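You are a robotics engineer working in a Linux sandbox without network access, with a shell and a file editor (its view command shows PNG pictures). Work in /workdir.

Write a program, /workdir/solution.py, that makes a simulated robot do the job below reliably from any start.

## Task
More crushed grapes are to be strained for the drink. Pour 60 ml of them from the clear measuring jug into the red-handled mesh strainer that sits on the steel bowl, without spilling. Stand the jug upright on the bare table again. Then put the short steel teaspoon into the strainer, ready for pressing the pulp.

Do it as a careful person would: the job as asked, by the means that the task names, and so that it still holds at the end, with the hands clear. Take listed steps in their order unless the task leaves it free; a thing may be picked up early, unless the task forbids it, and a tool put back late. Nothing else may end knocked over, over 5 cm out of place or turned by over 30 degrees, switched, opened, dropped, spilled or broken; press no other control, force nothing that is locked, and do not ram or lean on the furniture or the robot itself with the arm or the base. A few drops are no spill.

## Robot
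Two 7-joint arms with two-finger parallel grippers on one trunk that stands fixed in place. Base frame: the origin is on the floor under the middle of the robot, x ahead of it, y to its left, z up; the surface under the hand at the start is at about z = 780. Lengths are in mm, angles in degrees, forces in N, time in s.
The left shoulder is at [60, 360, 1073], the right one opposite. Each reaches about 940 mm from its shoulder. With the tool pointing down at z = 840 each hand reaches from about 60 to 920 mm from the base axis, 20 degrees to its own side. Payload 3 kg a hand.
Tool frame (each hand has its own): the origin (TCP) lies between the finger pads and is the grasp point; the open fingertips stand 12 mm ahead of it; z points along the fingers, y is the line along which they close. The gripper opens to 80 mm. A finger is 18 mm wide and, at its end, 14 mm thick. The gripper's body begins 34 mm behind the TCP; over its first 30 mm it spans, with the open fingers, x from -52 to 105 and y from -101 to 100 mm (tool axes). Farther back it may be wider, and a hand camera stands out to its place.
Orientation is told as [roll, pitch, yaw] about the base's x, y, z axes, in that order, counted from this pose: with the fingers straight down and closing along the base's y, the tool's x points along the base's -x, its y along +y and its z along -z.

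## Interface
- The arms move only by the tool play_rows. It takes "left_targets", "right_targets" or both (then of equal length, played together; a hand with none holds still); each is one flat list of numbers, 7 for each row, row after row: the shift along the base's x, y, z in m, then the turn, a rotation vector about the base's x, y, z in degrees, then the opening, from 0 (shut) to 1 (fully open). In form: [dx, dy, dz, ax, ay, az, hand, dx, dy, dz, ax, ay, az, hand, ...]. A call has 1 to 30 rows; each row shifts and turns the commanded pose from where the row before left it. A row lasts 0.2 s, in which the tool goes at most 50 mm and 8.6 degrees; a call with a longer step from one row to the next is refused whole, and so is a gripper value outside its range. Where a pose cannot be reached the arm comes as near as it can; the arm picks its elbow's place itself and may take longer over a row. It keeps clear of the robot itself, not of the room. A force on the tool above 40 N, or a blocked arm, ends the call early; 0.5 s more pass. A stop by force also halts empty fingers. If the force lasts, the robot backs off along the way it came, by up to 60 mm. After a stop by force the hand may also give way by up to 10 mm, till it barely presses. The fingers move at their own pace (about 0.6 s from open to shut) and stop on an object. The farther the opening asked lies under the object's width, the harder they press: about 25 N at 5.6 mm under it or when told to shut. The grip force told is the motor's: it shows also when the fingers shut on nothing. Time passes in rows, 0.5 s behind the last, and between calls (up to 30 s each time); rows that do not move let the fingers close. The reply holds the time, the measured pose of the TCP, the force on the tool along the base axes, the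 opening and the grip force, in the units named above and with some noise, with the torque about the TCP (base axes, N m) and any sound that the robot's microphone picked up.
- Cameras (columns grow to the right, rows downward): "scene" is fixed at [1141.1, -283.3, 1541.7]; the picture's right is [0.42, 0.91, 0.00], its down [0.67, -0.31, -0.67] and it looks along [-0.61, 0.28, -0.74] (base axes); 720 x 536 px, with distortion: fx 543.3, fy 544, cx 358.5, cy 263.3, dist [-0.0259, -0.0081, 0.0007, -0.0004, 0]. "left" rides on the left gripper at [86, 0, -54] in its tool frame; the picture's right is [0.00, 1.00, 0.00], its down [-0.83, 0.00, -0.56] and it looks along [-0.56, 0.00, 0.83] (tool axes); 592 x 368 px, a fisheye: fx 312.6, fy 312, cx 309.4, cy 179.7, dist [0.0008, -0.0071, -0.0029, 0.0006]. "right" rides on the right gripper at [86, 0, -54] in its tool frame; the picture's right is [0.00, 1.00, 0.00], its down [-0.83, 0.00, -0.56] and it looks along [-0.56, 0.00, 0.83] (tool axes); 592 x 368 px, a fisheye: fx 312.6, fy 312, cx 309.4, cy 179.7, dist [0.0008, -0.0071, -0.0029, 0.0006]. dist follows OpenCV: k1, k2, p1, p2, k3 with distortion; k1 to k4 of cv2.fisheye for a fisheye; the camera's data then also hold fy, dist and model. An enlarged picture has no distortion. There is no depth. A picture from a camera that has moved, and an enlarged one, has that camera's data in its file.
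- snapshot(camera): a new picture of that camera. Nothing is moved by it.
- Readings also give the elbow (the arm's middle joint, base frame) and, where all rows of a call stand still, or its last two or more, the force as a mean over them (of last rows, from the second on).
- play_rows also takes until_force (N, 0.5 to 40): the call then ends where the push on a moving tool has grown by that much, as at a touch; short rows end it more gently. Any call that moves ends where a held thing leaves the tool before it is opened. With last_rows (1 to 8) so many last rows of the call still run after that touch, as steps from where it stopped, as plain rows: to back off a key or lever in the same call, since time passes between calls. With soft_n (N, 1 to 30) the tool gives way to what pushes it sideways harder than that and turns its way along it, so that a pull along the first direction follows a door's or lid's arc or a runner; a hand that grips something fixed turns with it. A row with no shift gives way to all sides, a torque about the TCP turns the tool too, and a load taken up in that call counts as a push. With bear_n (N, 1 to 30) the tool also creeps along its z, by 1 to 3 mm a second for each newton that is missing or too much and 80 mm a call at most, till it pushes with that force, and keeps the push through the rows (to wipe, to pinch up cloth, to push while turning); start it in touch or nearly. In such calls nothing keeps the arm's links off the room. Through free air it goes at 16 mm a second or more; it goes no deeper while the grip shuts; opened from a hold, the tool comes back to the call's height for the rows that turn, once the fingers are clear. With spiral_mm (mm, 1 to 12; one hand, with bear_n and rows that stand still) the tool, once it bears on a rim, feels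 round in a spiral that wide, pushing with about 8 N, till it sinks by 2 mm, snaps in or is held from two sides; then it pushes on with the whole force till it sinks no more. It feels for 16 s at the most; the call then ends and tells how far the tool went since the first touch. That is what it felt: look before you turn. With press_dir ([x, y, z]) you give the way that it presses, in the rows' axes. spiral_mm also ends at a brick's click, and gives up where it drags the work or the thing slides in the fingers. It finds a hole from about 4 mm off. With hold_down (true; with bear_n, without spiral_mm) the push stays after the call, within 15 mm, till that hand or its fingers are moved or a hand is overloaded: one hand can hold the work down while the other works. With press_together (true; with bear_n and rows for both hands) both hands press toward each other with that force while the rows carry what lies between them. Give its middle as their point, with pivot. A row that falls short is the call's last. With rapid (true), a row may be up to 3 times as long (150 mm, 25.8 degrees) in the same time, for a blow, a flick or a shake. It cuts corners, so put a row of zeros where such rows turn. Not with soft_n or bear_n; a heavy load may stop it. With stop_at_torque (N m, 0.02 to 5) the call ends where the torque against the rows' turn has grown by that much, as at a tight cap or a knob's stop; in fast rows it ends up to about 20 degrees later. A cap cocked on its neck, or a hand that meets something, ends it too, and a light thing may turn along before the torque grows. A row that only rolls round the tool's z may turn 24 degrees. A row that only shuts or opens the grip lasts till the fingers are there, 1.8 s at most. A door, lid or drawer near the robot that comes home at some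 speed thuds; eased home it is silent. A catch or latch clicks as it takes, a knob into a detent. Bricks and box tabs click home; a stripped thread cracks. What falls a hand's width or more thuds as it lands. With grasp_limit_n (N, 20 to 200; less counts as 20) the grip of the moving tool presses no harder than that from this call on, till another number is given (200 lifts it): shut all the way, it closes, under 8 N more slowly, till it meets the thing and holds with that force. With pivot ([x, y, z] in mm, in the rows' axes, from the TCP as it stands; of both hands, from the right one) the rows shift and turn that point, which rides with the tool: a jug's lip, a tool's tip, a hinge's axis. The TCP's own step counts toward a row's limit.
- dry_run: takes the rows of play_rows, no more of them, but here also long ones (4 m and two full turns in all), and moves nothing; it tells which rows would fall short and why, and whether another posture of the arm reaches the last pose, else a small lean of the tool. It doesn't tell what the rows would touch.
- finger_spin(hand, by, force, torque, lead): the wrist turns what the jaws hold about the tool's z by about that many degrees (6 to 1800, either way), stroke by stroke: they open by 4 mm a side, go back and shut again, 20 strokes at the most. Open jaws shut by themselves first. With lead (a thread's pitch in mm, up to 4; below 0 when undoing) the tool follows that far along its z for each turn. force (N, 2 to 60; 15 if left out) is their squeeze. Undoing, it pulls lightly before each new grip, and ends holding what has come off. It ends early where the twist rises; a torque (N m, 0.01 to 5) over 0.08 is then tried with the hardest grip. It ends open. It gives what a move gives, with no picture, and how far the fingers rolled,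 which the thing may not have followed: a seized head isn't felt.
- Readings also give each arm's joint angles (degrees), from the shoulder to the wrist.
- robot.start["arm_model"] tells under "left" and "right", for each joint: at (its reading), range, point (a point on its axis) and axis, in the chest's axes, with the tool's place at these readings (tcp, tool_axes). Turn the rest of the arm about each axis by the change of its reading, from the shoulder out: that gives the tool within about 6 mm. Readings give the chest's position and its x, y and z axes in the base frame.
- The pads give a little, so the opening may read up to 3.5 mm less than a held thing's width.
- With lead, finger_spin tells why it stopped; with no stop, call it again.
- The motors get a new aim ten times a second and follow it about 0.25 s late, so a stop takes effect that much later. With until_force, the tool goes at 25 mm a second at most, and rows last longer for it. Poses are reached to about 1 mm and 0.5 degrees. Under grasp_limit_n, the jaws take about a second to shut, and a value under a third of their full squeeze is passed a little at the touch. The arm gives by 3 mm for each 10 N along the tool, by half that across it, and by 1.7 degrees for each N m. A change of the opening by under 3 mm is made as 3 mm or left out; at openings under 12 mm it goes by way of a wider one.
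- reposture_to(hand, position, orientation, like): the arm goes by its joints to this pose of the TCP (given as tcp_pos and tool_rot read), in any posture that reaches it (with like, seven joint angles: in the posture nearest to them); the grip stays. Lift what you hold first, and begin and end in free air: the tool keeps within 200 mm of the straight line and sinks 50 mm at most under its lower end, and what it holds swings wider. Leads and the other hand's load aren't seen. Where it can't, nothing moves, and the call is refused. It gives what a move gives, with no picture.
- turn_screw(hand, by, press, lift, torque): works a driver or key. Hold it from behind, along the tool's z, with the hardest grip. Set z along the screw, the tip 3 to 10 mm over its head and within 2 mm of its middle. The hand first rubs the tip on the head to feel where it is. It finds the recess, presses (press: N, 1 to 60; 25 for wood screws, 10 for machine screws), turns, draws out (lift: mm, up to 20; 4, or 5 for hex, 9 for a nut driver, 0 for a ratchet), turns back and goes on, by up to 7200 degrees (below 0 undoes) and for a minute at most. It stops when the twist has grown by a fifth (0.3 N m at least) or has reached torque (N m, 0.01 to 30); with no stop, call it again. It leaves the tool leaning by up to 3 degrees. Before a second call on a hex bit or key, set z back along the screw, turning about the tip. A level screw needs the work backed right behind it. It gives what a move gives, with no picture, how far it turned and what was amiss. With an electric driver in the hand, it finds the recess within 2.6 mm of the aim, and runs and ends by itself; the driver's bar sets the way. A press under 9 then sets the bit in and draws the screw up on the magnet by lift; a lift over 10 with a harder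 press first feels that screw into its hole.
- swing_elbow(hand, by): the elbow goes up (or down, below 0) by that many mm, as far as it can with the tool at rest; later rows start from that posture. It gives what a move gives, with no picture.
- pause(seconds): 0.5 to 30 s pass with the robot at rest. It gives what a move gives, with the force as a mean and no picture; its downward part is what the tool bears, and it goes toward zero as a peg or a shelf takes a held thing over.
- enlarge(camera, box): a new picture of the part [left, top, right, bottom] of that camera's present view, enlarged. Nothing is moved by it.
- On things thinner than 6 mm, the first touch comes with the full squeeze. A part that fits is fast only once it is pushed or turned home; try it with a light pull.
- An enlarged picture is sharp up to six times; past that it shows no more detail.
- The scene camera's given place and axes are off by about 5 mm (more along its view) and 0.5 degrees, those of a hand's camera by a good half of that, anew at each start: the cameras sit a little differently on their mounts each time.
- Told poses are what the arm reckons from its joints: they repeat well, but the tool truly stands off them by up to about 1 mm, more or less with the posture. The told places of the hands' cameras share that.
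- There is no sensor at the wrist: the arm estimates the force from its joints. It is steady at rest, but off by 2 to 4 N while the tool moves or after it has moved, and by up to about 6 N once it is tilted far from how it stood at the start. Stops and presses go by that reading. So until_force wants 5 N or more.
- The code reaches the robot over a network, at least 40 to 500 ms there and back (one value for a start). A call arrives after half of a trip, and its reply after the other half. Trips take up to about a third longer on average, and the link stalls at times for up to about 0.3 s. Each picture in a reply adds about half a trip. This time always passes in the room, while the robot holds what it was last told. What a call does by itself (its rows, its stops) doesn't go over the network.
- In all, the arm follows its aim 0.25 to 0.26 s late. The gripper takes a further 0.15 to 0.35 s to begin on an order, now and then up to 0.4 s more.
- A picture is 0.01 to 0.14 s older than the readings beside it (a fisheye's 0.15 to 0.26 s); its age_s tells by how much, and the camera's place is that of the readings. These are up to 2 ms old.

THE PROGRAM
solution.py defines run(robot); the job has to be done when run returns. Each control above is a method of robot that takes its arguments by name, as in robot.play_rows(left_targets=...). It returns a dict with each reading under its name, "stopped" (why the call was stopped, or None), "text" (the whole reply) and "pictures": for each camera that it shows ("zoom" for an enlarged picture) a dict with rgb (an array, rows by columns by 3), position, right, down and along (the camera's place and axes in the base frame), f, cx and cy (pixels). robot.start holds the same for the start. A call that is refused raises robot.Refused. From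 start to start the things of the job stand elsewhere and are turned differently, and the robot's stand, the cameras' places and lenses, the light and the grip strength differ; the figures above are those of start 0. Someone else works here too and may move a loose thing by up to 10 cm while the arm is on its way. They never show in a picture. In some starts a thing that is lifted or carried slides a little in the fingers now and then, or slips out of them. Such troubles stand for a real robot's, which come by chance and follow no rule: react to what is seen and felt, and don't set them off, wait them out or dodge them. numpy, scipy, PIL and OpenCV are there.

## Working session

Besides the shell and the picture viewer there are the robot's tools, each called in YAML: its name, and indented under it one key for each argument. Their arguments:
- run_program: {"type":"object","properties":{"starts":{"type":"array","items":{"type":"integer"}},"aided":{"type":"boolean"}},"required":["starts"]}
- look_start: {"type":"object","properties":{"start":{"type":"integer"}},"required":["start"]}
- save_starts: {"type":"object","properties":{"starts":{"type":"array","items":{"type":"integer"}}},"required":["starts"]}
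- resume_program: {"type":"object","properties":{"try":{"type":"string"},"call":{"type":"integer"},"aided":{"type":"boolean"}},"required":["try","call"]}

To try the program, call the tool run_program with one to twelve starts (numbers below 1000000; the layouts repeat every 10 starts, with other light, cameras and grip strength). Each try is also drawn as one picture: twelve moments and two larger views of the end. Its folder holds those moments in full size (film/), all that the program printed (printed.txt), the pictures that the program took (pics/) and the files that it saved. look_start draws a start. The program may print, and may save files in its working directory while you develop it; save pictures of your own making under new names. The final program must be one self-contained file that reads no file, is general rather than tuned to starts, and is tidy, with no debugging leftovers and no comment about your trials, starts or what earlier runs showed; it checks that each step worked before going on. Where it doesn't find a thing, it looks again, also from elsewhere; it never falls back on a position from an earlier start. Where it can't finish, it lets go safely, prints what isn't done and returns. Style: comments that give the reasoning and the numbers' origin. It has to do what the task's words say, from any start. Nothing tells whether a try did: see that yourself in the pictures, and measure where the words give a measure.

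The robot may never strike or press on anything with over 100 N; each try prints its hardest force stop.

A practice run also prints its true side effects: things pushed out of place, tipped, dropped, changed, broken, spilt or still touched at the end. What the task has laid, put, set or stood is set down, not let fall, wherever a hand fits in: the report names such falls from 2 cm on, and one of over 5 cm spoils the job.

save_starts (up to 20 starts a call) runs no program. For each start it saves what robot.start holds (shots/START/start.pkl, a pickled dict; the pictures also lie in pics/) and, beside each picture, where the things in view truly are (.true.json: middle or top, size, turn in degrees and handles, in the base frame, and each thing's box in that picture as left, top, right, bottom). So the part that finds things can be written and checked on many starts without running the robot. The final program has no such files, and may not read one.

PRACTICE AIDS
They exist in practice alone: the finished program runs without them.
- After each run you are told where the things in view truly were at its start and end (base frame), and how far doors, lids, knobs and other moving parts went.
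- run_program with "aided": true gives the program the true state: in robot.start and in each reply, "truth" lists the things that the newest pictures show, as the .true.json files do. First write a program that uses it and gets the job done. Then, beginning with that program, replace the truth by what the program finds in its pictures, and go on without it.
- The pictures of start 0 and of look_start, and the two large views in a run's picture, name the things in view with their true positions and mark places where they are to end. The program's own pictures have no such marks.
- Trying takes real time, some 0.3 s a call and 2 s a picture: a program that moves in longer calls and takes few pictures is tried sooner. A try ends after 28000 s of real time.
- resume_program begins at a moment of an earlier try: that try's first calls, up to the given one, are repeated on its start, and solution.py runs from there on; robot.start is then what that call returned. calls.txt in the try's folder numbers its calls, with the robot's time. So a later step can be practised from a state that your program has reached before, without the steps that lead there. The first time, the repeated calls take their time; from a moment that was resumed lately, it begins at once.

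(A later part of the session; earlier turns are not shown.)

View /workdir/pics/m0.png

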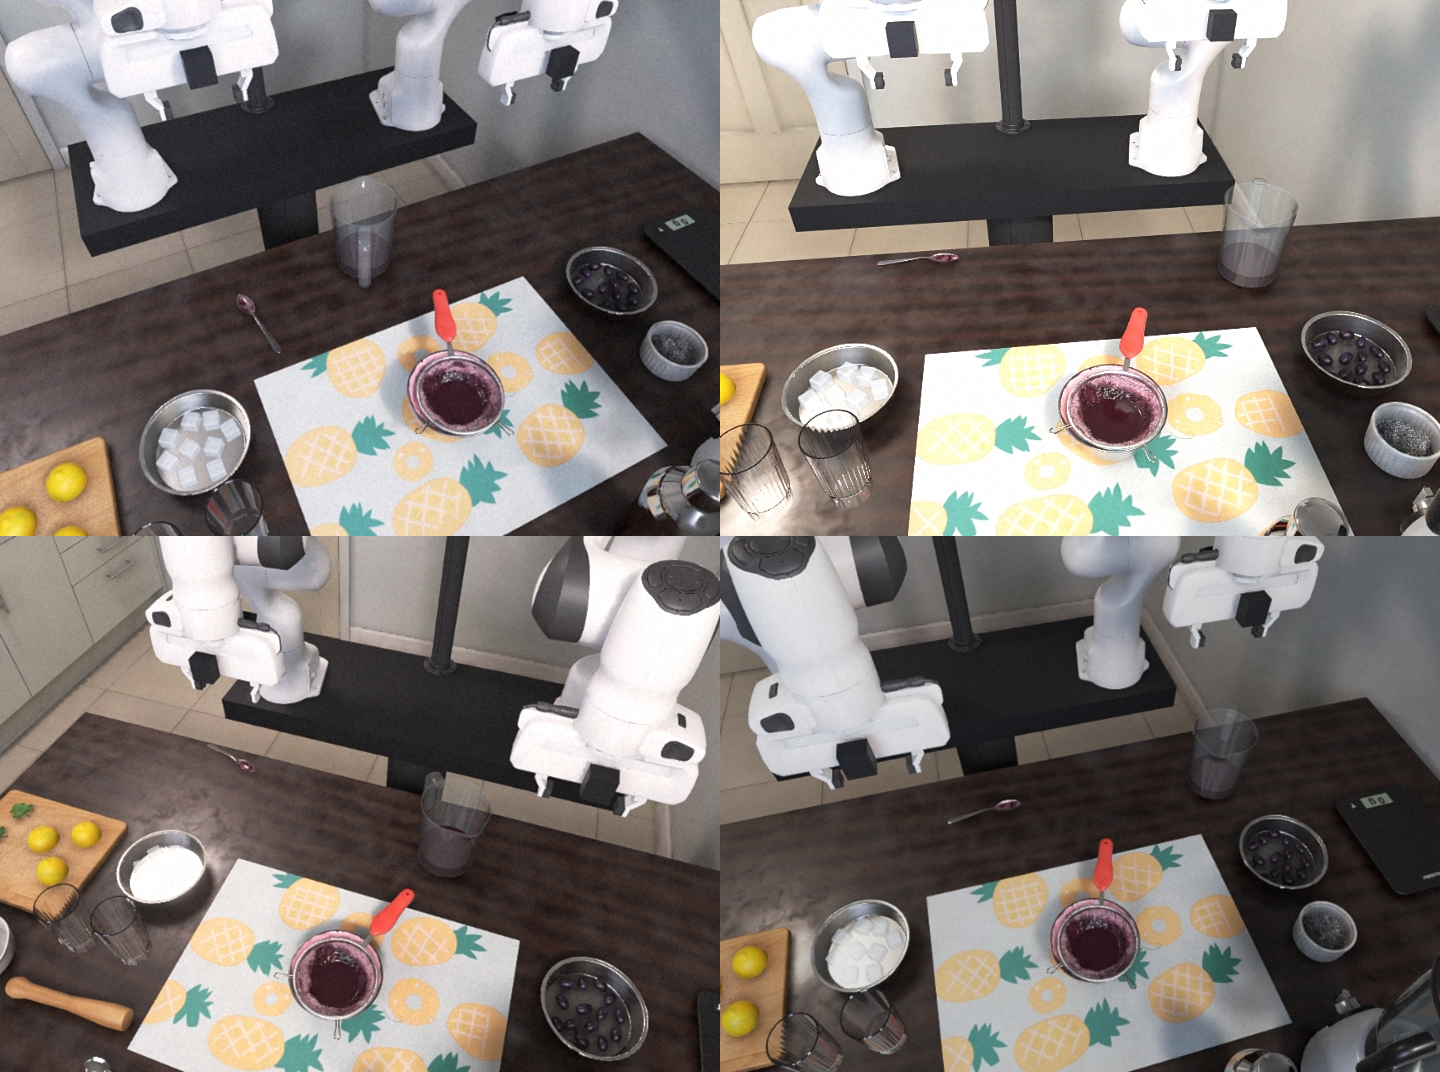

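View /workdir/pics/m1.png

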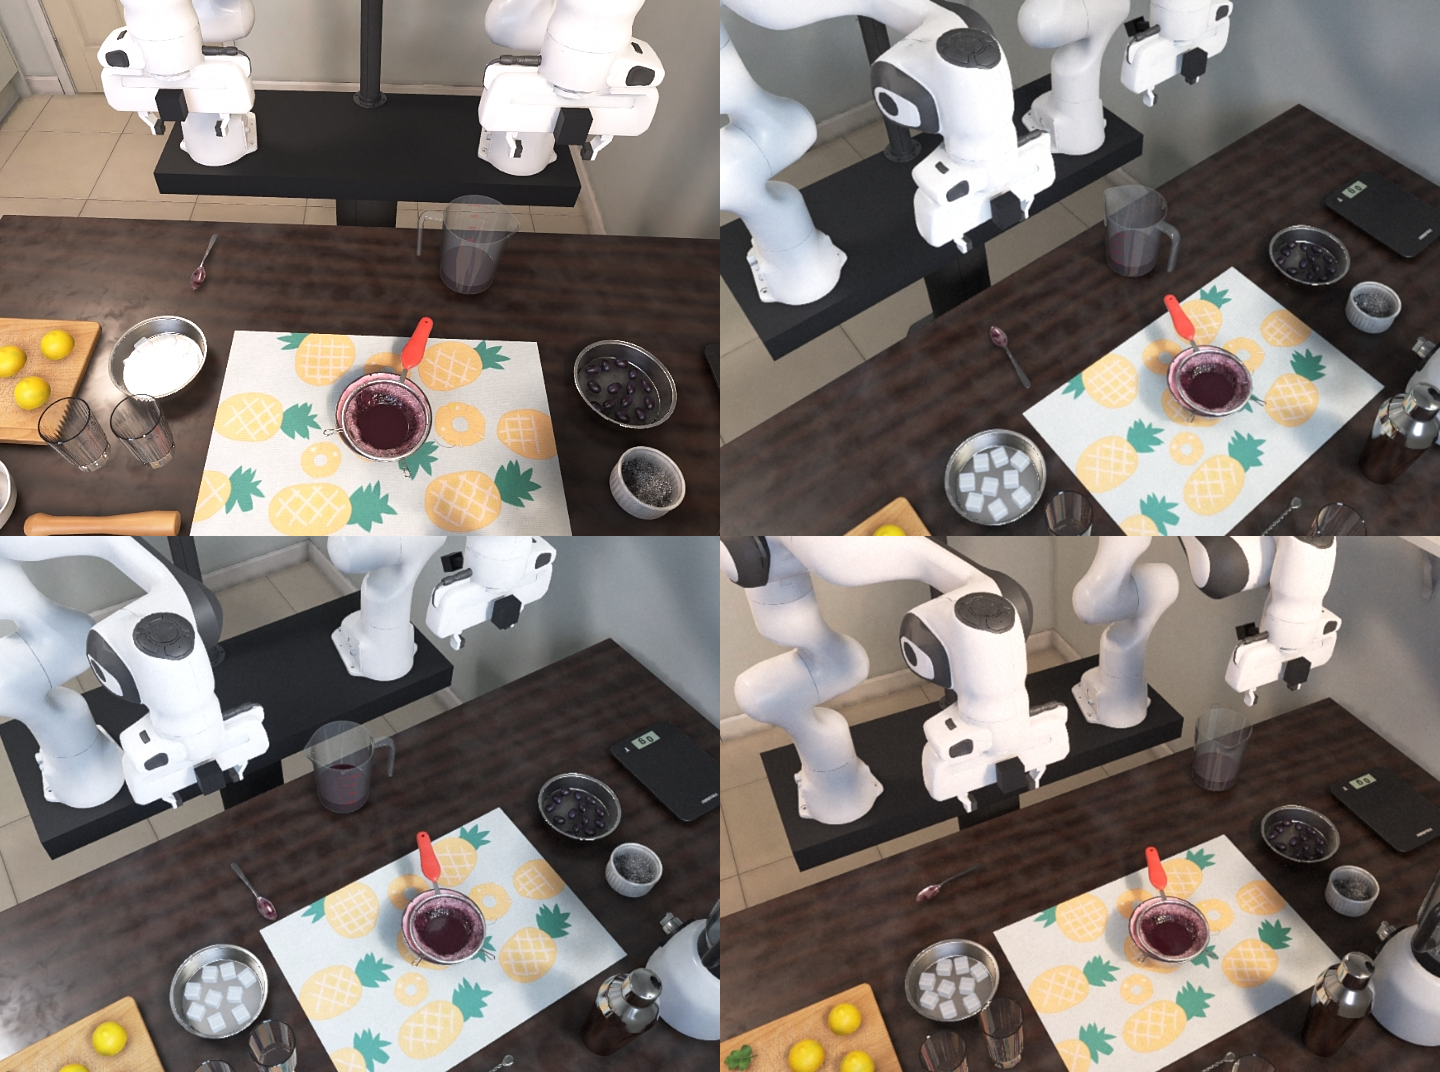

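View /workdir/pics/m2.png

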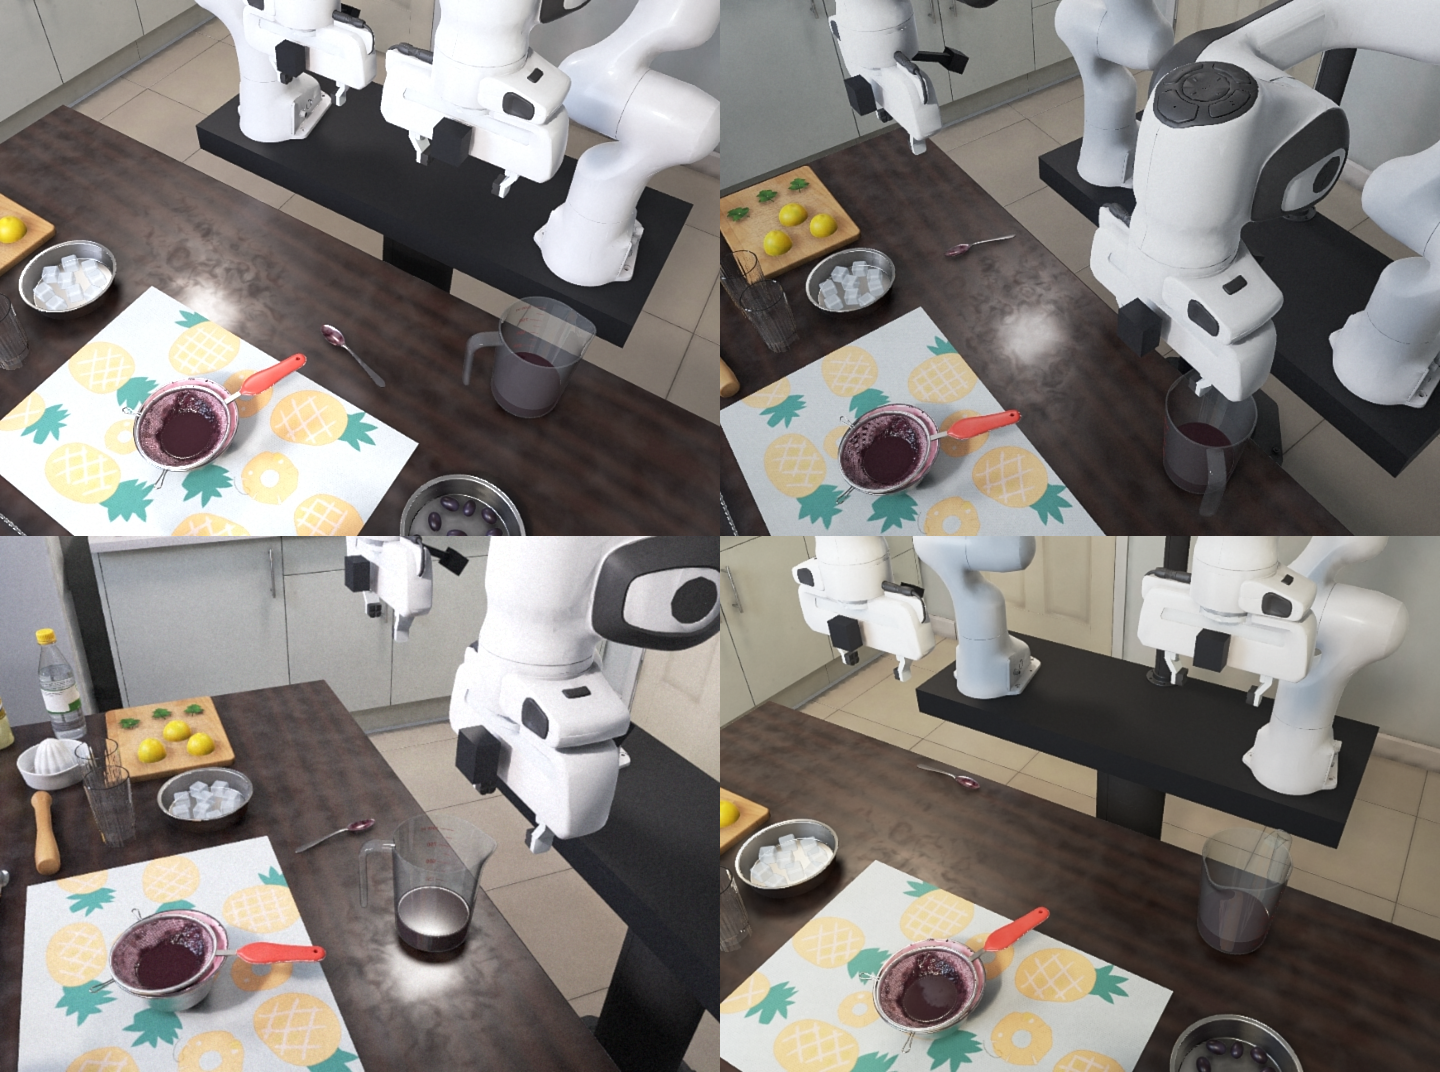

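```bash
cd /workdir && python3 -c "
import pickle,json
for i in range(20):
    d=pickle.load(open(f'shots/{i}/start.pkl','rb'))
    T={}
    for c in ['scene','left','right']:
        for t in json.load(open(f'shots/{i}/pics/000_{c}.true.json'))['things']:
            T[t['name']]=t
    print(i,'cam',d['pictures']['scene']['position'],d['pictures']['scene']['f'],'L',d['left_tcp_pos'],d['left_tool_rot'],'R',d['right_tcp_pos'],d['chest position'])
    for n,t in T.items():
        if n in('black grape','grape dish'): continue
        print('    ',n[:8],*[t.get(k,'') for k in ['centre','top','size','yaw','tilt','foot_top_z','handles']])
"
```

```text
0 cam [1141.1 -283.3 1541.7] 543.3 L [569.4, 266.2, 1112.2] [-0.1, 0.0, 0.0] R [510.2, -214.8, 1185.9] [-0.1, 0.0, 1073.0]
     measurin [516.0, 4.0, 852.0]  [173.0, 120.0, 145.0] -24.0 0 [780.0, 925.0] [[590.0, -29.0, 860.0]]
     mesh str [793.0, 21.0, 830.0]  [134.0, 258.0, 40.0] -112.0 0 [809.0, 851.0] [[724.0, 49.0, 845.0]]
     dark woo  [870.0, 0.0, 780.0] [1560.0, 900.0] -90.0   
     teaspoon [565.0, -220.0, 784.0]  [146.0, 25.0, 14.0] 12.0 2 [774.0, 794.0] 
1 cam [1360.2   -5.7 1486.8] 634.4 L [488.0, 282.7, 1151.4] [0.0, 0.0, 0.0] R [547.2, -127.0, 1168.2] [-0.1, -0.1, 1073.0]
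     measurin [510.0, 398.0, 852.0]  [173.0, 120.0, 145.0] 161.0 0 [780.0, 925.0] [[434.0, 424.0, 860.0]]
     mesh str [793.0, 121.0, 830.0]  [134.0, 258.0, 40.0] -112.0 0 [809.0, 851.0] [[724.0, 148.0, 845.0]]
     teaspoon [436.0, -189.0, 784.0]  [146.0, 25.0, 14.0] -92.0 2 [774.0, 794.0] 
     ice cube [716.0, -302.0, 792.0]  [24.0, 24.0, 21.0] 147.0 0 [782.0, 803.0] 
     ice dish [745.0, -265.0, 798.0]  [156.0, 154.0, 36.0] -90.0 0 [780.0, 816.0] 
2 cam [1124.   188.  1622.8] 552.7 L [592.0, 309.9, 1115.2] [-0.1, 0.0, 0.1] R [521.0, -229.3, 1096.9] [-0.1, 0.0, 1073.1]
     measurin [473.0, 144.0, 852.0]  [173.0, 120.0, 145.0] -142.0 0 [780.0, 925.0] [[410.0, 95.0, 860.0]]
     mesh str [743.0, 71.0, 830.0]  [134.0, 258.0, 40.0] -112.0 0 [809.0, 851.0] [[674.0, 98.0, 845.0]]
     dark woo  [820.0, 50.0, 780.0] [1560.0, 900.0] -90.0   
     teaspoon [384.0, -347.0, 784.0]  [146.0, 25.0, 14.0] -109.0 2 [774.0, 794.0] 
     ice cube [706.0, -296.0, 792.0]  [24.0, 24.0, 21.0] 146.0 0 [782.0, 803.0] 
     ice dish [695.0, -315.0, 798.0]  [156.0, 154.0, 36.0] -90.0 0 [780.0, 816.0] 
3 cam [1129.7   -9.8 1629.5] 538.5 L [548.4, 359.1, 1183.6] [0.0, -0.1, -0.1] R [640.7, -144.4, 1141.0] [-0.0, -0.0, 1073.1]
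     measurin [486.0, 443.0, 852.0]  [173.0, 120.0, 145.0] 144.0 0 [780.0, 925.0] [[421.0, 490.0, 860.0]]
     mesh str [743.0, 121.0, 830.0]  [134.0, 258.0, 40.0] -112.0 0 [809.0, 851.0] [[674.0, 148.0, 845.0]]
     dark woo  [820.0, 100.0, 780.0] [1560.0, 900.0] -90.0   
     teaspoon [461.0, -33.0, 784.0]  [146.0, 25.0, 14.0] -88.0 2 [774.0, 794.0] 
     ice cube [701.0, -311.0, 792.0]  [24.0, 24.0, 21.0] -140.0 0 [782.0, 803.0] 
     ice dish [695.0, -265.0, 798.0]  [156.0, 154.0, 36.0] -90.0 0 [780.0, 816.0] 
     ribbed g [850.0, -330.0, 838.0]  [68.0, 68.0, 115.0] -73.0 0 [780.0, 895.0] 
4 cam [1183.5   25.1 1606. ] 580.2 L [577.1, 249.1, 1156.5] [0.0, 0.0, 0.0] R [488.6, -249.1, 1109.9] [-0.1, 0.0, 1073.0]
     measurin [466.0, 187.0, 852.0]  [173.0, 120.0, 145.0] -101.0 0 [780.0, 925.0] [[450.0, 108.0, 860.0]]
     mesh str [743.0, 71.0, 830.0]  [134.0, 258.0, 40.0] -112.0 0 [809.0, 851.0] [[674.0, 98.0, 845.0]]
     dark woo  [820.0, 50.0, 780.0] [1560.0, 900.0] -90.0   
     teaspoon [462.0, -296.0, 784.0]  [146.0, 25.0, 14.0] 176.0 2 [774.0, 794.0] 
     ice cube [733.0, -340.0, 792.0]  [24.0, 24.0, 21.0] -3.0 0 [782.0, 803.0] 
     ice dish [695.0, -315.0, 798.0]  [156.0, 154.0, 36.0] -90.0 0 [780.0, 816.0] 
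5 cam [1143.4 -513.3 1843.5] 708.8 L [484.7, 219.3, 1174.7] [0.0, 0.1, -0.1] R [538.0, -173.8, 1146.9] [0.0, -0.0, 1073.1]
     measurin [486.0, 173.0, 852.0]  [173.0, 120.0, 145.0] 11.0 0 [780.0, 925.0] [[565.0, 188.0, 860.0]]
     mesh str [743.0, 71.0, 830.0]  [134.0, 258.0, 40.0] -112.0 0 [809.0, 851.0] [[674.0, 98.0, 845.0]]
     teaspoon [512.0, -159.0, 784.0]  [146.0, 25.0, 14.0] -9.0 2 [774.0, 794.0] 
     ice cube [733.0, -340.0, 792.0]  [24.0, 24.0, 21.0] -3.0 0 [782.0, 803.0] 
     ice dish [695.0, -315.0, 798.0]  [156.0, 154.0, 36.0] -90.0 0 [780.0, 816.0] 
6 cam [1133.4 -345.4 1906.7] 708.8 L [487.9, 257.6, 1186.7] [0.0, 0.0, 0.0] R [474.0, -213.5, 1089.8] [-0.1, 0.0, 1072.9]
     measurin [386.0, 79.0, 852.0]  [173.0, 120.0, 145.0] 73.0 0 [780.0, 925.0] [[409.0, 156.0, 860.0]]
     mesh str [693.0, 71.0, 830.0]  [134.0, 258.0, 40.0] -112.0 1 [809.0, 852.0] [[624.0, 98.0, 845.0]]
     dark woo  [770.0, 50.0, 780.0] [1560.0, 900.0] -90.0   
     teaspoon [493.0, -186.0, 784.0]  [146.0, 25.0, 14.0] -174.0 2 [774.0, 794.0] 
     ice cube [683.0, -340.0, 792.0]  [24.0, 24.0, 21.0] -3.0 0 [782.0, 803.0] 
     ice dish [645.0, -315.0, 798.0]  [156.0, 154.0, 36.0] -90.0 0 [780.0, 816.0] 
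     ribbed g [790.0, -285.0, 838.0]  [68.0, 68.0, 115.0] -90.0 0 [780.0, 895.0] 
     lemon ha [625.0, -495.0, 813.0]  [52.0, 49.0, 33.0] -90.0 0 [796.0, 829.0] 
7 cam [1295.8 -446.2 1850.9] 708.8 L [582.4, 334.2, 1146.6] [0.0, -0.1, 0.0] R [619.1, -190.1, 1169.9] [0.1, -0.0, 1072.9]
     measurin [398.0, 407.0, 852.0]  [173.0, 120.0, 145.0] 153.0 0 [780.0, 925.0] [[327.0, 443.0, 860.0]]
     mesh str [693.0, 71.0, 830.0]  [134.0, 258.0, 40.0] -112.0 0 [809.0, 851.0] [[624.0, 98.0, 845.0]]
     dark woo  [770.0, 50.0, 780.0] [1560.0, 900.0] -90.0   
     teaspoon [423.0, -240.0, 784.0]  [146.0, 25.0, 14.0] 103.0 2 [774.0, 794.0] 
     ice cube [640.0, -267.0, 792.0]  [24.0, 24.0, 21.0] 102.0 0 [782.0, 803.0] 
8 cam [1006.1  501.3 1679.2] 701.7 L [447.8, 265.4, 1178.8] [0.0, -0.1, 0.0] R [334.4, -30.0, 1113.4] [-0.0, -0.1, 1072.9]
     measurin [411.0, 384.0, 852.0]  [173.0, 120.0, 145.0] -52.0 0 [780.0, 925.0] [[460.0, 321.0, 860.0]]
     mesh str [693.0, 71.0, 830.0]  [134.0, 258.0, 40.0] -112.0 0 [809.0, 851.0] [[624.0, 99.0, 845.0]]
     dark woo  [770.0, 50.0, 780.0] [1560.0, 900.0] -90.0   
     teaspoon [498.0, 149.0, 784.0]  [146.0, 25.0, 14.0] 75.0 2 [774.0, 794.0] 
9 cam [ 882.6  587.1 1680.6] 669.3 L [566.1, 320.6, 1160.3] [0.0, 0.0, -0.1] R [602.9, -159.2, 1177.7] [0.1, 0.1, 1073.0]
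     measurin [452.0, 318.0, 852.0]  [173.0, 120.0, 145.0] 50.0 0 [780.0, 925.0] [[504.0, 380.0, 860.0]]
     mesh str [743.0, 71.0, 830.0]  [134.0, 258.0, 40.0] -112.0 0 [809.0, 851.0] [[674.0, 98.0, 845.0]]
     dark woo  [820.0, 50.0, 780.0] [1560.0, 900.0] -90.0   
     teaspoon [450.0, -279.0, 784.0]  [146.0, 25.0, 14.0] 167.0 2 [774.0, 794.0] 
     ice cube [664.0, -289.0, 792.0]  [24.0, 24.0, 21.0] -104.0 0 [782.0, 803.0] 
10 cam [ 826.9  602.4 1451.8] 681.5 L [526.2, 179.7, 1096.6] [0.0, 0.0, 0.0] R [495.0, -201.2, 1138.1] [-0.1, 0.1, 1073.0]
     measurin [516.0, 4.0, 852.0]  [173.0, 120.0, 145.0] -24.0 0 [780.0, 925.0] [[590.0, -29.0, 860.0]]
     mesh str [793.0, 21.0, 830.0]  [134.0, 258.0, 40.0] -112.0 0 [809.0, 851.0] [[724.0, 49.0, 845.0]]
     teaspoon [565.0, -220.0, 784.0]  [146.0, 25.0, 14.0] 12.0 2 [774.0, 794.0] 
     ice cube [740.0, -317.0, 792.0]  [24.0, 24.0, 21.0] 102.0 0 [782.0, 803.0] 
11 cam [1201.2  504.6 1566.9] 683.3 L [497.8, 309.0, 1151.9] [0.0, 0.0, 0.0] R [591.9, -149.2, 1104.5] [-0.1, -0.1, 1072.9]
     measurin [510.0, 398.0, 852.0]  [173.0, 120.0, 145.0] 161.0 0 [780.0, 925.0] [[434.0, 424.0, 860.0]]
     mesh str [793.0, 121.0, 830.0]  [134.0, 258.0, 40.0] -112.0 0 [809.0, 851.0] [[724.0, 148.0, 845.0]]
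     teaspoon [436.0, -189.0, 784.0]  [146.0, 25.0, 14.0] -92.0 2 [774.0, 794.0] 
     ice cube [783.0, -290.0, 792.0]  [24.0, 24.0, 21.0] -3.0 0 [782.0, 803.0] 
     ice dish [745.0, -265.0, 798.0]  [156.0, 154.0, 36.0] -90.0 0 [780.0, 816.0] 
     ribbed g [890.0, -235.0, 838.0]  [68.0, 68.0, 115.0] -90.0 0 [780.0, 895.0] 
     lemon ha [725.0, -445.0, 813.0]  [52.0, 49.0, 33.0] -90.0 0 [796.0, 829.0] 
12 cam [1068.8 -206.6 1683.7] 556.9 L [563.9, 256.7, 1137.9] [0.0, 0.1, -0.1] R [597.2, -286.5, 1155.9] [0.0, -0.1, 1073.0]
     measurin [473.0, 144.0, 852.0]  [173.0, 120.0, 145.0] -142.0 0 [780.0, 925.0] [[410.0, 95.0, 860.0]]
     mesh str [743.0, 71.0, 830.0]  [134.0, 258.0, 40.0] -112.0 0 [809.0, 851.0] [[674.0, 98.0, 845.0]]
     dark woo  [820.0, 50.0, 780.0] [1560.0, 900.0] -90.0   
     teaspoon [384.0, -347.0, 784.0]  [146.0, 25.0, 14.0] -109.0 2 [774.0, 794.0] 
     ice cube [733.0, -340.0, 792.0]  [24.0, 24.0, 21.0] -3.0 0 [782.0, 803.0] 
     ice dish [695.0, -315.0, 798.0]  [156.0, 154.0, 36.0] -90.0 0 [780.0, 816.0] 
13 cam [1165.6 -488.3 1815.1] 708.8 L [434.0, 350.2, 1135.4] [0.0, 0.0, 0.0] R [641.0, -137.4, 1121.9] [-0.0, 0.0, 1073.0]
     measurin [486.0, 443.0, 852.0]  [173.0, 120.0, 145.0] 144.0 0 [780.0, 925.0] [[421.0, 490.0, 860.0]]
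     mesh str [743.0, 121.0, 830.0]  [134.0, 258.0, 40.0] -112.0 0 [809.0, 851.0] [[674.0, 148.0, 845.0]]
     teaspoon [461.0, -33.0, 784.0]  [146.0, 25.0, 14.0] -88.0 2 [774.0, 794.0] 
     ice cube [701.0, -311.0, 792.0]  [24.0, 24.0, 21.0] -140.0 0 [782.0, 803.0] 
     ice dish [695.0, -265.0, 798.0]  [156.0, 154.0, 36.0] -90.0 0 [780.0, 816.0] 
     ribbed g [850.0, -330.0, 838.0]  [68.0, 68.0, 115.0] -73.0 0 [780.0, 895.0] 
     steel bo [795.0, 98.0, 812.0]  [140.0, 140.0, 62.0] -90.0 0 [781.0, 844.0] 
14 cam [1253.8   82.9 1516.7] 626.5 L [499.5, 199.1, 1176.4] [-0.1, 0.0, 0.1] R [554.5, -171.4, 1112.3] [-0.1, -0.2, 1073.1]
     measurin [466.0, 187.0, 852.0]  [173.0, 120.0, 145.0] -101.0 0 [780.0, 925.0] [[450.0, 108.0, 860.0]]
     mesh str [743.0, 71.0, 830.0]  [134.0, 258.0, 40.0] -112.0 0 [809.0, 851.0] [[674.0, 98.0, 845.0]]
     teaspoon [462.0, -296.0, 784.0]  [146.0, 25.0, 14.0] 176.0 2 [774.0, 794.0] 
     ice cube [733.0, -340.0, 792.0]  [24.0, 24.0, 21.0] -3.0 0 [782.0, 803.0] 
     ice dish [695.0, -315.0, 798.0]  [156.0, 154.0, 36.0] -90.0 0 [780.0, 816.0] 
     ribbed g [840.0, -285.0, 838.0]  [68.0, 68.0, 115.0] -90.0 0 [780.0, 895.0] 
     steel bo [795.0, 48.0, 812.0]  [140.0, 140.0, 62.0] -90.0 0 [781.0, 844.0] 
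15 cam [1110.  -551.8 1840. ] 708.8 L [624.6, 270.5, 1089.9] [0.0, 0.0, -0.1] R [628.9, -219.3, 1125.7] [0.1, 0.1, 1072.8]
     measurin [486.0, 173.0, 852.0]  [173.0, 120.0, 145.0] 11.0 0 [780.0, 925.0] [[565.0, 188.0, 860.0]]
     mesh str [743.0, 71.0, 830.0]  [134.0, 258.0, 40.0] -112.0 0 [809.0, 851.0] [[674.0, 98.0, 845.0]]
     dark woo  [820.0, 50.0, 780.0] [1560.0, 900.0] -90.0   
     teaspoon [512.0, -159.0, 784.0]  [146.0, 25.0, 14.0] -9.0 2 [774.0, 794.0] 
     ice cube [706.0, -296.0, 792.0]  [24.0, 24.0, 21.0] 146.0 0 [782.0, 803.0] 
16 cam [ 169.4 -601.  1418.7] 587.9 L [549.0, 300.9, 1170.8] [0.0, 0.0, 0.0] R [609.4, -218.9, 1166.4] [-0.0, -0.1, 1072.9]
     measurin [386.0, 79.0, 852.0]  [173.0, 120.0, 145.0] 73.0 0 [780.0, 925.0] [[409.0, 156.0, 860.0]]
     mesh str [693.0, 71.0, 830.0]  [134.0, 258.0, 40.0] -112.0 1 [809.0, 852.0] [[624.0, 98.0, 845.0]]
     dark woo  [770.0, 50.0, 780.0] [1560.0, 900.0] -90.0   
     teaspoon [493.0, -186.0, 784.0]  [146.0, 25.0, 14.0] -174.0 2 [774.0, 794.0] 
     ice cube [651.0, -361.0, 792.0]  [24.0, 24.0, 21.0] -140.0 0 [782.0, 803.0] 
     ice dish [645.0, -315.0, 798.0]  [156.0, 154.0, 36.0] -90.0 0 [780.0, 816.0] 
     ribbed g [790.0, -285.0, 838.0]  [68.0, 68.0, 115.0] -90.0 0 [780.0, 895.0] 
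17 cam [1035.2  322.2 1728.5] 618.2 L [523.2, 312.5, 1116.8] [-0.1, -0.1, 0.1] R [535.2, -154.8, 1095.1] [0.2, -0.0, 1073.0]
     measurin [398.0, 407.0, 852.0]  [173.0, 120.0, 145.0] 153.0 0 [780.0, 925.0] [[327.0, 443.0, 860.0]]
     mesh str [693.0, 71.0, 830.0]  [134.0, 258.0, 40.0] -112.0 0 [809.0, 851.0] [[624.0, 98.0, 845.0]]
     dark woo  [770.0, 50.0, 780.0] [1560.0, 900.0] -90.0   
     teaspoon [423.0, -240.0, 784.0]  [146.0, 25.0, 14.0] 103.0 2 [774.0, 794.0] 
     ice cube [690.0, -301.0, 792.0]  [24.0, 24.0, 21.0] 3.0 0 [782.0, 803.0] 
     ice dish [645.0, -315.0, 798.0]  [156.0, 154.0, 36.0] -90.0 0 [780.0, 816.0] 
18 cam [1026.7  638.8 1553.8] 661.3 L [525.4, 352.0, 1130.7] [0.0, -0.1, 0.0] R [641.5, -83.1, 1114.4] [-0.0, -0.1, 1072.8]
     measurin [411.0, 384.0, 852.0]  [173.0, 120.0, 145.0] -52.0 0 [780.0, 925.0] [[460.0, 321.0, 860.0]]
     mesh str [693.0, 71.0, 830.0]  [134.0, 258.0, 40.0] -112.0 0 [809.0, 851.0] [[624.0, 99.0, 845.0]]
     dark woo  [770.0, 50.0, 780.0] [1560.0, 900.0] -90.0   
     teaspoon [498.0, 149.0, 784.0]  [146.0, 25.0, 14.0] 75.0 2 [774.0, 794.0] 
     steel bo [745.0, 48.0, 812.0]  [140.0, 140.0, 62.0] -90.0 0 [781.0, 844.0] 
     ice cube [640.0, -267.0, 792.0]  [24.0, 24.0, 21.0] 102.0 0 [782.0, 803.0] 
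     pineappl [748.0, 50.0, 781.0]      
19 cam [ 877.7  712.1 1566.5] 651.2 L [526.6, 270.5, 1107.0] [0.0, 0.0, 0.0] R [543.6, -255.7, 1128.1] [0.0, -0.0, 1073.0]
     measurin [452.0, 318.0, 852.0]  [173.0, 120.0, 145.0] 50.0 0 [780.0, 925.0] [[504.0, 380.0, 860.0]]
     mesh str [743.0, 71.0, 830.0]  [134.0, 258.0, 40.0] -112.0 0 [809.0, 851.0] [[674.0, 99.0, 845.0]]
     dark woo  [820.0, 50.0, 780.0] [1560.0, 900.0] -90.0   
     teaspoon [450.0, -279.0, 784.0]  [146.0, 25.0, 14.0] 167.0 2 [774.0, 794.0] 
     ice cube [701.0, -361.0, 792.0]  [24.0, 24.0, 21.0] -140.0 0 [782.0, 803.0] 
     ice dish [695.0, -315.0, 798.0]  [156.0, 154.0, 36.0] -90.0 0 [780.0, 816.0] 
```

```bash
mkdir -p /workdir/dev && cd /workdir && cat > dev/base.py <<'EOF'
import numpy as np, cv2, pickle, time
from scipy.spatial.transform import Rotation as Rot
DOWN = np.diag([-1.0, 1.0, -1.0])
def unit(v):
    v=np.asarray(v,float); return v/np.linalg.norm(v)
def rpy_to_R(rpy): return Rot.from_euler('xyz', rpy, degrees=True).as_matrix() @ DOWN
def R_to_rpy(R): return Rot.from_matrix(R @ DOWN.T).as_euler('xyz', degrees=True)
def rot(axis, deg): return Rot.from_rotvec(unit(axis)*np.radians(deg)).as_matrix()
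def project(pic, P):
    P=np.asarray(P,float)
    d=P-np.asarray(pic['position'])
    x=d@np.asarray(pic['right']); y=d@np.asarray(pic['down']); z=d@np.asarray(pic['along'])
    k=pic.get('dist'); m=pic.get('model')
    if m=='fisheye':
        r=np.hypot(x,y)+1e-9; t=np.arctan2(r,z); t2=t*t
        s=t*(1+t2*(k[0]+t2*(k[1]+t2*(k[2]+t2*k[3]))))/r
        u,v=x*s,y*s
    else:
        z=np.maximum(z,1e-3); u,v=x/z,y/z
        if k is not None and len(k)>=5:
            r2=np.minimum(u*u+v*v,2.0); g=1+r2*(k[0]+r2*(k[1]+r2*k[4]))
            u,v=u*g+2*k[2]*u*v+k[3]*(r2+2*u*u), v*g+k[2]*(r2+2*v*v)+2*k[3]*u*v
    return np.stack([pic['cx']+pic['f']*u, pic['cy']+pic.get('fy',pic['f'])*v],-1)
class Bot:
    def __init__(s, robot):
        s.r=robot; s.last=robot.start; s.pose={}; s.open={}; s.log=[]
        for h in ('left','right'):
            s.sync(h); s.open[h]=1.0 if s.last[h+'_gripper_force']<5 else 0.0
    def sync(s,h):
        s.pose[h]=(np.array(s.last[h+'_tcp_pos']), rpy_to_R(s.last[h+'_tool_rot']))
    def meas(s,h): return (np.array(s.last[h+'_tcp_pos']), rpy_to_R(s.last[h+'_tool_rot']))
    def play(s,h,poses,**kw):
        rows=[]; p,R=s.pose[h]
        for p1,R1 in poses:
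            rows.append(list((p1-p)/1000)+list(np.degrees(Rot.from_matrix(R1@R.T).as_rotvec()))+[s.open[h]]); p,R=p1,R1
        for i in range(0,len(rows),30):
            s.last=s.r.play_rows(**{h+'_targets':[float(x) for r in rows[i:i+30] for x in r]},**kw)
            if s.last['stopped']:
                print('STOPPED',s.last['stopped']); s.sync(h); return False
        s.pose[h]=(p,R); return True
    def move(s,h,p=None,R=None,mm=40,deg=7,**kw):
        p0,R0=s.pose[h]
        p=p0 if p is None else np.asarray(p,float); R=R0 if R is None else R
        rv=Rot.from_matrix(R@R0.T).as_rotvec()
        n=max(1,int(np.ceil(max(np.linalg.norm(p-p0)/mm,np.degrees(np.linalg.norm(rv))/deg))))
        ok=s.play(h,[(p0+(p-p0)*t,Rot.from_rotvec(rv*t).as_matrix()@R0) for t in np.arange(1,n+1)/n],**kw)
        pm,Rm=s.meas(h)
        e=np.linalg.norm(pm-p); a=np.degrees(Rot.from_matrix(Rm@R.T).magnitude())
        if e>3 or a>1.5: print('off by',h,round(e,1),round(a,1),s.last[h+'_joint angles'])
        return ok
    def grip(s,h,o,n=4,**kw):
        s.open[h]=o; return s.play(h,[s.pose[h]]*n,**kw)
    def keep(s,tag,r,key):
        s.log.append(dict(tag=tag,pic=r['pictures'][key],truth=r.get('truth'),read={k:v for k,v in s.last.items() if k not in('pictures','truth','arm_model')}))
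        return r['pictures'][key]
    def snap(s,cam,tag=''):
        r=s.r.snapshot(camera=cam); s.rep=r; return s.keep(tag,r,cam)
    def zoom(s,cam,box,tag=''):
        r=s.r.enlarge(camera=cam,box=[int(round(b)) for b in box]); s.rep=r; return s.keep(tag,r,'zoom')
    def zoom_at(s,cam,pic,P,rad,tag=''):
        uv=project(pic,P); h=rad/np.linalg.norm(np.asarray(P)-pic['position'])*pic['f']
        H,W=pic['rgb'].shape[:2]
        return s.zoom(cam,[max(0,uv[0]-h),max(0,uv[1]-h),min(W,uv[0]+h),min(H,uv[1]+h)],tag)
    def save(s): pickle.dump(s.log,open('log.pkl','wb'))
CAM=np.array([86.,0,-54]); 
def view_pose(target,dist,az,el,flip=False):
    """camera looks at target along azimuth az, el degrees below horizontal"""
    a,e=np.radians(az),np.radians(el)
    along=np.array([np.cos(a)*np.cos(e),np.sin(a)*np.cos(e),-np.sin(e)])
    y=np.array([-np.sin(a),np.cos(a),0])*(-1 if flip else 1)
    down=np.cross(along,y)
    Rc=np.array([y,down,along]).T
    Tc=np.array([[0,1,0],[-.8265,0,-.5629],[-.5629,0,.8265]]).T
    R=Rc@Tc.T; R=Rot.from_matrix(R).as_matrix()
    return np.asarray(target)-along*dist-R@CAM, R
def things(r):
    t=r.get('truth')
    if isinstance(t,dict): t=t.get('things',t)
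    return {x['name']:x for x in t}
EOF
cat > dev/e1.py <<'EOF'
def run(robot):
    b=Bot(robot)
    print(robot.start['truth'] if not isinstance(robot.start['truth'],list) else [t for t in robot.start['truth'] if 'grape' not in t['name']])
    T=things(robot.start)
    sc=robot.start['pictures']['scene']
    J=np.array(T['measuring jug']['centre']); S=np.array(T['mesh strainer']['centre']); P=np.array(T['teaspoon']['centre'])
    z=b.zoom_at('scene',sc,J,120,'jug'); print(b.rep['text']); print({k:(v if k!='rgb' else v.shape) for k,v in z.items()})
    b.zoom_at('scene',sc,S,150,'str')
    b.zoom_at('scene',sc,P,100,'spoon')
    p,R=view_pose(J,300,0,40); b.move('left',p,R); print(b.last['text'], b.last['pictures'].keys())
    pic=b.snap('left','jug'); print(b.rep['text'])
    z=b.zoom_at('left',pic,J,110,'jug');print({k:(v if k!='rgb' else v.shape) for k,v in z.items()})
    p,R=view_pose(P,200,0,75); b.move('right',p,R)
    pic=b.snap('right','spoon'); b.zoom_at('right',pic,P,90,'spoon')
    b.move('left',[450,250,1150],DOWN)
    p,R=view_pose(S,280,-20,60); b.move('left',p,R)
    pic=b.snap('left','str'); b.zoom_at('left',pic,S+[52,-23,0],90,'str')
    print([t for t in b.rep['truth'] if 'grape' not in t['name']] if isinstance(b.rep['truth'],list) else b.rep['truth'])
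    b.save()
EOF
cat dev/base.py dev/e1.py > solution.py
```

```text
(no output)
```

run_program:
  starts: [4]
  aided: true

```text
start 4: the program ran to its end; ended at 10 s after 13 calls; force stops 0; side effects: none; picture: runs/002_start4/film.png
truly, at the start (base frame, mm): measuring jug middle [466.0, 187.0, 852.0], turned -101.0 degrees; mesh strainer middle [743.0, 71.0, 830.0], turned -112.0 degrees; dark wooden table top [820.0, 50.0, 780.0], turned -90.0 degrees; teaspoon middle [462.0, -296.0, 784.0], turned 176.0 degrees; ice cube middle [653.0, -317.0, 792.0], turned 148.0 degrees; ice cube middle [664.0, -289.0, 792.0], turned -104.0 degrees; ice cube middle [690.0, -267.0, 792.0], turned 102.0 degrees; ice cube middle [666.0, -352.0, 792.0], turned 147.0 degrees; ice dish middle [695.0, -315.0, 798.0], turned -90.0 degrees; ice cube middle [695.0, -328.0, 792.0], turned 132.0 degrees; ice cube middle [706.0, -296.0, 792.0], turned 146.0 degrees; ice cube middle [701.0, -361.0, 792.0], turned -140.0 degrees; black grape middle [674.0, 390.0, 791.0], turned -83.0 degrees; ice cube middle [740.0, -301.0, 792.0], turned 3.0 degrees; ice cube middle [733.0, -340.0, 792.0], turned -3.0 degrees; black grape middle [706.0, 385.0, 791.0], turned 39.0 degrees
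truly, at the end (base frame, mm): measuring jug middle [466.0, 187.0, 852.0], turned -101.0 degrees; mesh strainer middle [743.0, 71.0, 830.0], turned -112.0 degrees; dark wooden table top [820.0, 50.0, 780.0], turned -90.0 degrees; teaspoon middle [462.0, -296.0, 784.0], turned 176.0 degrees; ice cube middle [653.0, -317.0, 792.0], turned 148.0 degrees; ice cube middle [664.0, -289.0, 792.0], turned -104.0 degrees; ice cube middle [666.0, -352.0, 792.0], turned 147.0 degrees; steel bowl middle [795.0, 48.0, 812.0], turned -90.0 degrees; ice cube middle [690.0, -267.0, 792.0], turned 102.0 degrees; ice dish middle [695.0, -315.0, 798.0], turned -90.0 degrees; ice cube middle [695.0, -328.0, 792.0], turned 132.0 degrees; ice cube middle [706.0, -296.0, 792.0], turned 146.0 degrees; ice cube middle [701.0, -361.0, 792.0], turned -140.0 degrees; pineapple print placemat middle [798.0, 50.0, 781.0], its own corners [[618.0, 310.0, 781.0], [618.0, -210.0, 781.0], [978.0, -210.0, 781.0], [978.0, 310.0, 781.0]], 100% lying open; ice cube middle [733.0, -340.0, 792.0], turned -3.0 degrees; ice cube middle [740.0, -301.0, 792.0], turned 3.0 degrees
truly, parts that move: right table drawer slides from 0 (shut) to 320 (open) mm: 0 at the start, 0 to 0 on the way, 0 at the end
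96.3, 'age_s': 0.21, 'rgb': (592, 592, 3)}
[{'name': 'measuring jug', 'centre': [466.0, 187.0, 852.0], 'size': [173.0, 120.0, 145.0], 'yaw': -101.0, 'tilt': 0, 'foot_top_z': [780.0, 925.0], 'handles': [[450.0, 108.0, 860.0]]}, {'name': 'mesh strainer', 'centre': [743.0, 71.0, 830.0], 'size': [134.0, 258.0, 40.0], 'yaw': -112.0, 'tilt': 0, 'foot_top_z': [809.0, 851.0], 'handles': [[674.0, 98.0, 845.0]]}, {'name': 'dark wooden table', 'top': [820.0, 50.0, 780.0], 'size': [1560.0, 900.0], 'yaw': -90.0}, {'name': 'teaspoon', 'centre': [462.0, -296.0, 784.0], 'size': [146.0, 25.0, 14.0], 'yaw': 176.0, 'tilt': 2, 'foot_top_z': [774.0, 794.0]}, {'name': 'ice cube', 'centre': [653.0, -317.0, 792.0], 'size': [24.0, 24.0, 21.0], 'yaw': 148.0, 'tilt': 0, 'foot_top_z': [782.0, 803.0]}, {'name': 'ice cube', 'centre': [664.0, -289.0, 792.0], 'size': [24.0, 24.0, 21.0], 'yaw': -104.0, 'tilt': 0, 'foot_top_z': [782.0, 803.0]}, {'name': 'ice cube', 'centre': [666.0, -352.0, 792.0], 'size': [24.0, 24.0, 21.0], 'yaw': 147.0, 'tilt': 0, 'foot_top_z': [782.0, 803.0]}, {'name': 'steel bowl', 'centre': [795.0, 48.0, 812.0], 'size': [140.0, 140.0, 62.0], 'yaw': -90.0, 'tilt': 0, 'foot_top_z': [781.0, 844.0]}, {'name': 'ice cube', 'centre': [690.0, -267.0, 792.0], 'size': [24.0, 24.0, 21.0], 'yaw': 102.0, 'tilt': 0, 'foot_top_z': [782.0, 803.0]}, {'name': 'ice dish', 'centre': [695.0, -315.0, 798.0], 'size': [156.0, 154.0, 36.0], 'yaw': -90.0, 'tilt': 0, 'foot_top_z': [780.0, 816.0]}, {'name': 'ice cube', 'centre': [695.0, -328.0, 792.0], 'size': [24.0, 24.0, 21.0], 'yaw': 132.0, 'tilt': 0, 'foot_top_z': [782.0, 803.0]}, {'name': 'ice cube', 'centre': [706.0, -296.0, 792.0], 'size': [24.0, 24.0, 21.0], 'yaw': 146.0, 'tilt': 0, 'foot_top_z': [782.0, 803.0]}, {'name': 'ice cube', 'centre': [701.0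, -361.0, 792.0], 'size': [24.0, 24.0, 21.0], 'yaw': -140.0, 'tilt': 0, 'foot_top_z': [782.0, 803.0]}, {'name': 'pineapple print placemat', 'centre': [798.0, 50.0, 781.0], 'corners': [[978.0, -210.0, 781.0], [978.0, 310.0, 781.0], [618.0, 310.0, 781.0], [618.0, -210.0, 781.0]], 'top_z': 781.0, 'own_corners': [[618.0, 310.0, 781.0], [618.0, -210.0, 781.0], [978.0, -210.0, 781.0], [978.0, 310.0, 781.0]], 'lies_open': 1.0}, {'name': 'ice cube', 'centre': [733.0, -340.0, 792.0], 'size': [24.0, 24.0, 21.0], 'yaw': -3.0, 'tilt': 0, 'foot_top_z': [782.0, 803.0]}, {'name': 'ice cube', 'centre': [740.0, -301.0, 792.0], 'size': [24.0, 24.0, 21.0], 'yaw': 3.0, 'tilt': 0, 'foot_top_z': [782.0, 803.0]}]
```

```bash
cd /workdir/runs/002_start4 && ls . pics film; cut -c1-400 printed.txt | head -70; cat calls.txt | cut -c1-150; cat > /workdir/dev/mont.py <<'EOF'
import sys,pickle,cv2,numpy as np
def mont(ims,out,cols=3,w=480,h=None):
    h=h or w; T=[]
    for im in ims:
        s=min(w/im.shape[1],h/im.shape[0]); r=cv2.resize(im,None,fx=s,fy=s,interpolation=cv2.INTER_AREA if s<1 else cv2.INTER_CUBIC)
        if r.ndim==2: r=np.dstack([r]*3)
        t=np.zeros((h,w,3),np.uint8); t[:min(h,r.shape[0]),:min(w,r.shape[1])]=r[:h,:w]; T.append(t)
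    while len(T)%cols: T.append(T[0]*0)
    cv2.imwrite(out,np.vstack([np.hstack(T[i:i+cols]) for i in range(0,len(T),cols)])[:,:,::-1])
if __name__=='__main__':
    L=pickle.load(open(sys.argv[1]+'/log.pkl','rb'))
    idx=eval(sys.argv[2]) if len(sys.argv)>2 and sys.argv[2]!='all' else range(len(L))
    cols=int(sys.argv[3]) if len(sys.argv)>3 else 3; w=int(sys.argv[4]) if len(sys.argv)>4 else 480; h=int(sys.argv[5]) if len(sys.argv)>5 else None
    print([(i,L[i]['tag']) for i in idx])
    mont([L[i]['pic']['rgb'] for i in idx],'/workdir/pics/m.png',cols,w,h)
EOF
python3 /workdir/dev/mont.py . "[0,1,3,4,6,8]" 3 560
```

```text
.:
calls.txt
film
film.png
log.pkl
pics
printed.txt
solution.py

film:
00_0s.png
01_0s.png
02_0s.png
03_5s.png
04_5s.png
05_5s.png
06_5s.png
07_5s.png
08_5s.png
09_10s.png
10_10s.png
11_10s.png

pics:
000_left.json
000_left.png
000_right.json
000_right.png
000_scene.json
000_scene.png
001_zoom.json
001_zoom.png
002_zoom.json
002_zoom.png
003_zoom.json
003_zoom.png
005_left.json
005_left.png
006_zoom.json
006_zoom.png
009_right.json
009_right.png
010_zoom.json
010_zoom.png
013_left.json
013_left.png
014_zoom.json
014_zoom.png
[{'name': 'measuring jug', 'centre': [466.0, 187.0, 852.0], 'size': [173.0, 120.0, 145.0], 'yaw': -101.0, 'tilt': 0, 'foot_top_z': [780.0, 925.0], 'handles': [[450.0, 108.0, 860.0]]}, {'name': 'mesh strainer', 'centre': [743.0, 71.0, 830.0], 'size': [134.0, 258.0, 40.0], 'yaw': -112.0, 'tilt': 0, 'foot_top_z': [809.0, 851.0], 'handles': [[674.0, 98.0, 845.0]]}, {'name': 'dark wooden table', 'top':
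4.08 times; it has an f, cx and cy of its own
{'position': array([1183.5,   25.1, 1606. ]), 'right': array([-0.0395,  0.9992,  0.    ]), 'down': array([ 0.752 ,  0.0297, -0.6585]), 'along': array([-0.658 , -0.026 , -0.7526]), 'f': 2368.8, 'cx': -76.4, 'cy': 357.4, 'age_s': 0.026, 'rgb': (540, 720, 3)}
time: 2.9
left_tcp_pos: [333.7, 186.5, 1016.1]
left_tool_rot: [0.2, -15.9, -0.2]
left_ft_force: [0.4, 1.3, -1.9]
left_ft_torque: [-0.12, 0.06, -0.03]
left_gripper_width: 79.9
left_gripper_force: 0.1
left_joint angles: [19.5, -47.8, 19.8, 171.1, 8.1, 42.0, 29.2]
left_elbow: [-121.0, 395.1, 1343.2]
right_tcp_pos: [488.7, -249.2, 1109.8]
right_tool_rot: [0.0, 0.1, 0.0]
right_ft_force: [-0.2, 2.8, 1.9]
right_ft_torque: [-0.33, -0.19, 0.17]
right_gripper_width: 79.9
right_gripper_force: 0.0
right_joint angles: [5.8, -20.0, 7.9, 133.9, 3.0, 66.0, 12.1]
right_elbow: [28.1, -352.0, 1397.9]
left joints allow a turn about the tool's z of: [290.0, -130.0]
chest position: [-0.0, -0.1, 1073.0]
chest axes: [[1.0, 0.0001, -0.0001], [-0.0001, 1.0, 0.0001], [0.0001, -0.0001, 1.0]] dict_keys([])
taken
{'position': array([ 236.6,  187. , 1045.9]), 'right': array([0.0031, 1.    , 0.0036]), 'down': array([ 0.6452, -0.0048,  0.764 ]), 'along': array([ 0.764 , -0.    , -0.6453]), 'f': 732.5, 'cx': 295.6, 'cy': 296.3, 'age_s': 0.21, 'rgb': (592, 592, 3)}
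[{'name': 'measuring jug', 'centre': [466.0, 187.0, 852.0], 'size': [173.0, 120.0, 145.0], 'yaw': -101.0, 'tilt': 0, 'foot_top_z': [780.0, 925.0], 'handles': [[450.0, 108.0, 860.0]]}, {'name': 'mesh strainer', 'centre': [743.0, 71.0, 830.0], 'size': [134.0, 258.0, 40.0], 'yaw': -112.0, 'tilt': 0, 'foot_top_z': [809.0, 851.0], 'handles': [[674.0, 98.0, 845.0]]}, {'name': 'dark wooden table', 'top':
1 0.1 s enlarge
2 0.3 s enlarge
3 0.6 s enlarge
4 2.9 s play_rows
5 3.1 s snapshot
6 3.3 s enlarge
7 5.3 s play_rows
8 5.5 s snapshot
9 5.7 s enlarge
10 7.6 s play_rows
11 9.8 s play_rows
12 10.0 s snapshot
13 10.3 s enlarge
[(0, 'jug'), (1, 'str'), (3, 'jug'), (4, 'jug'), (6, 'spoon'), (8, 'str')]
```

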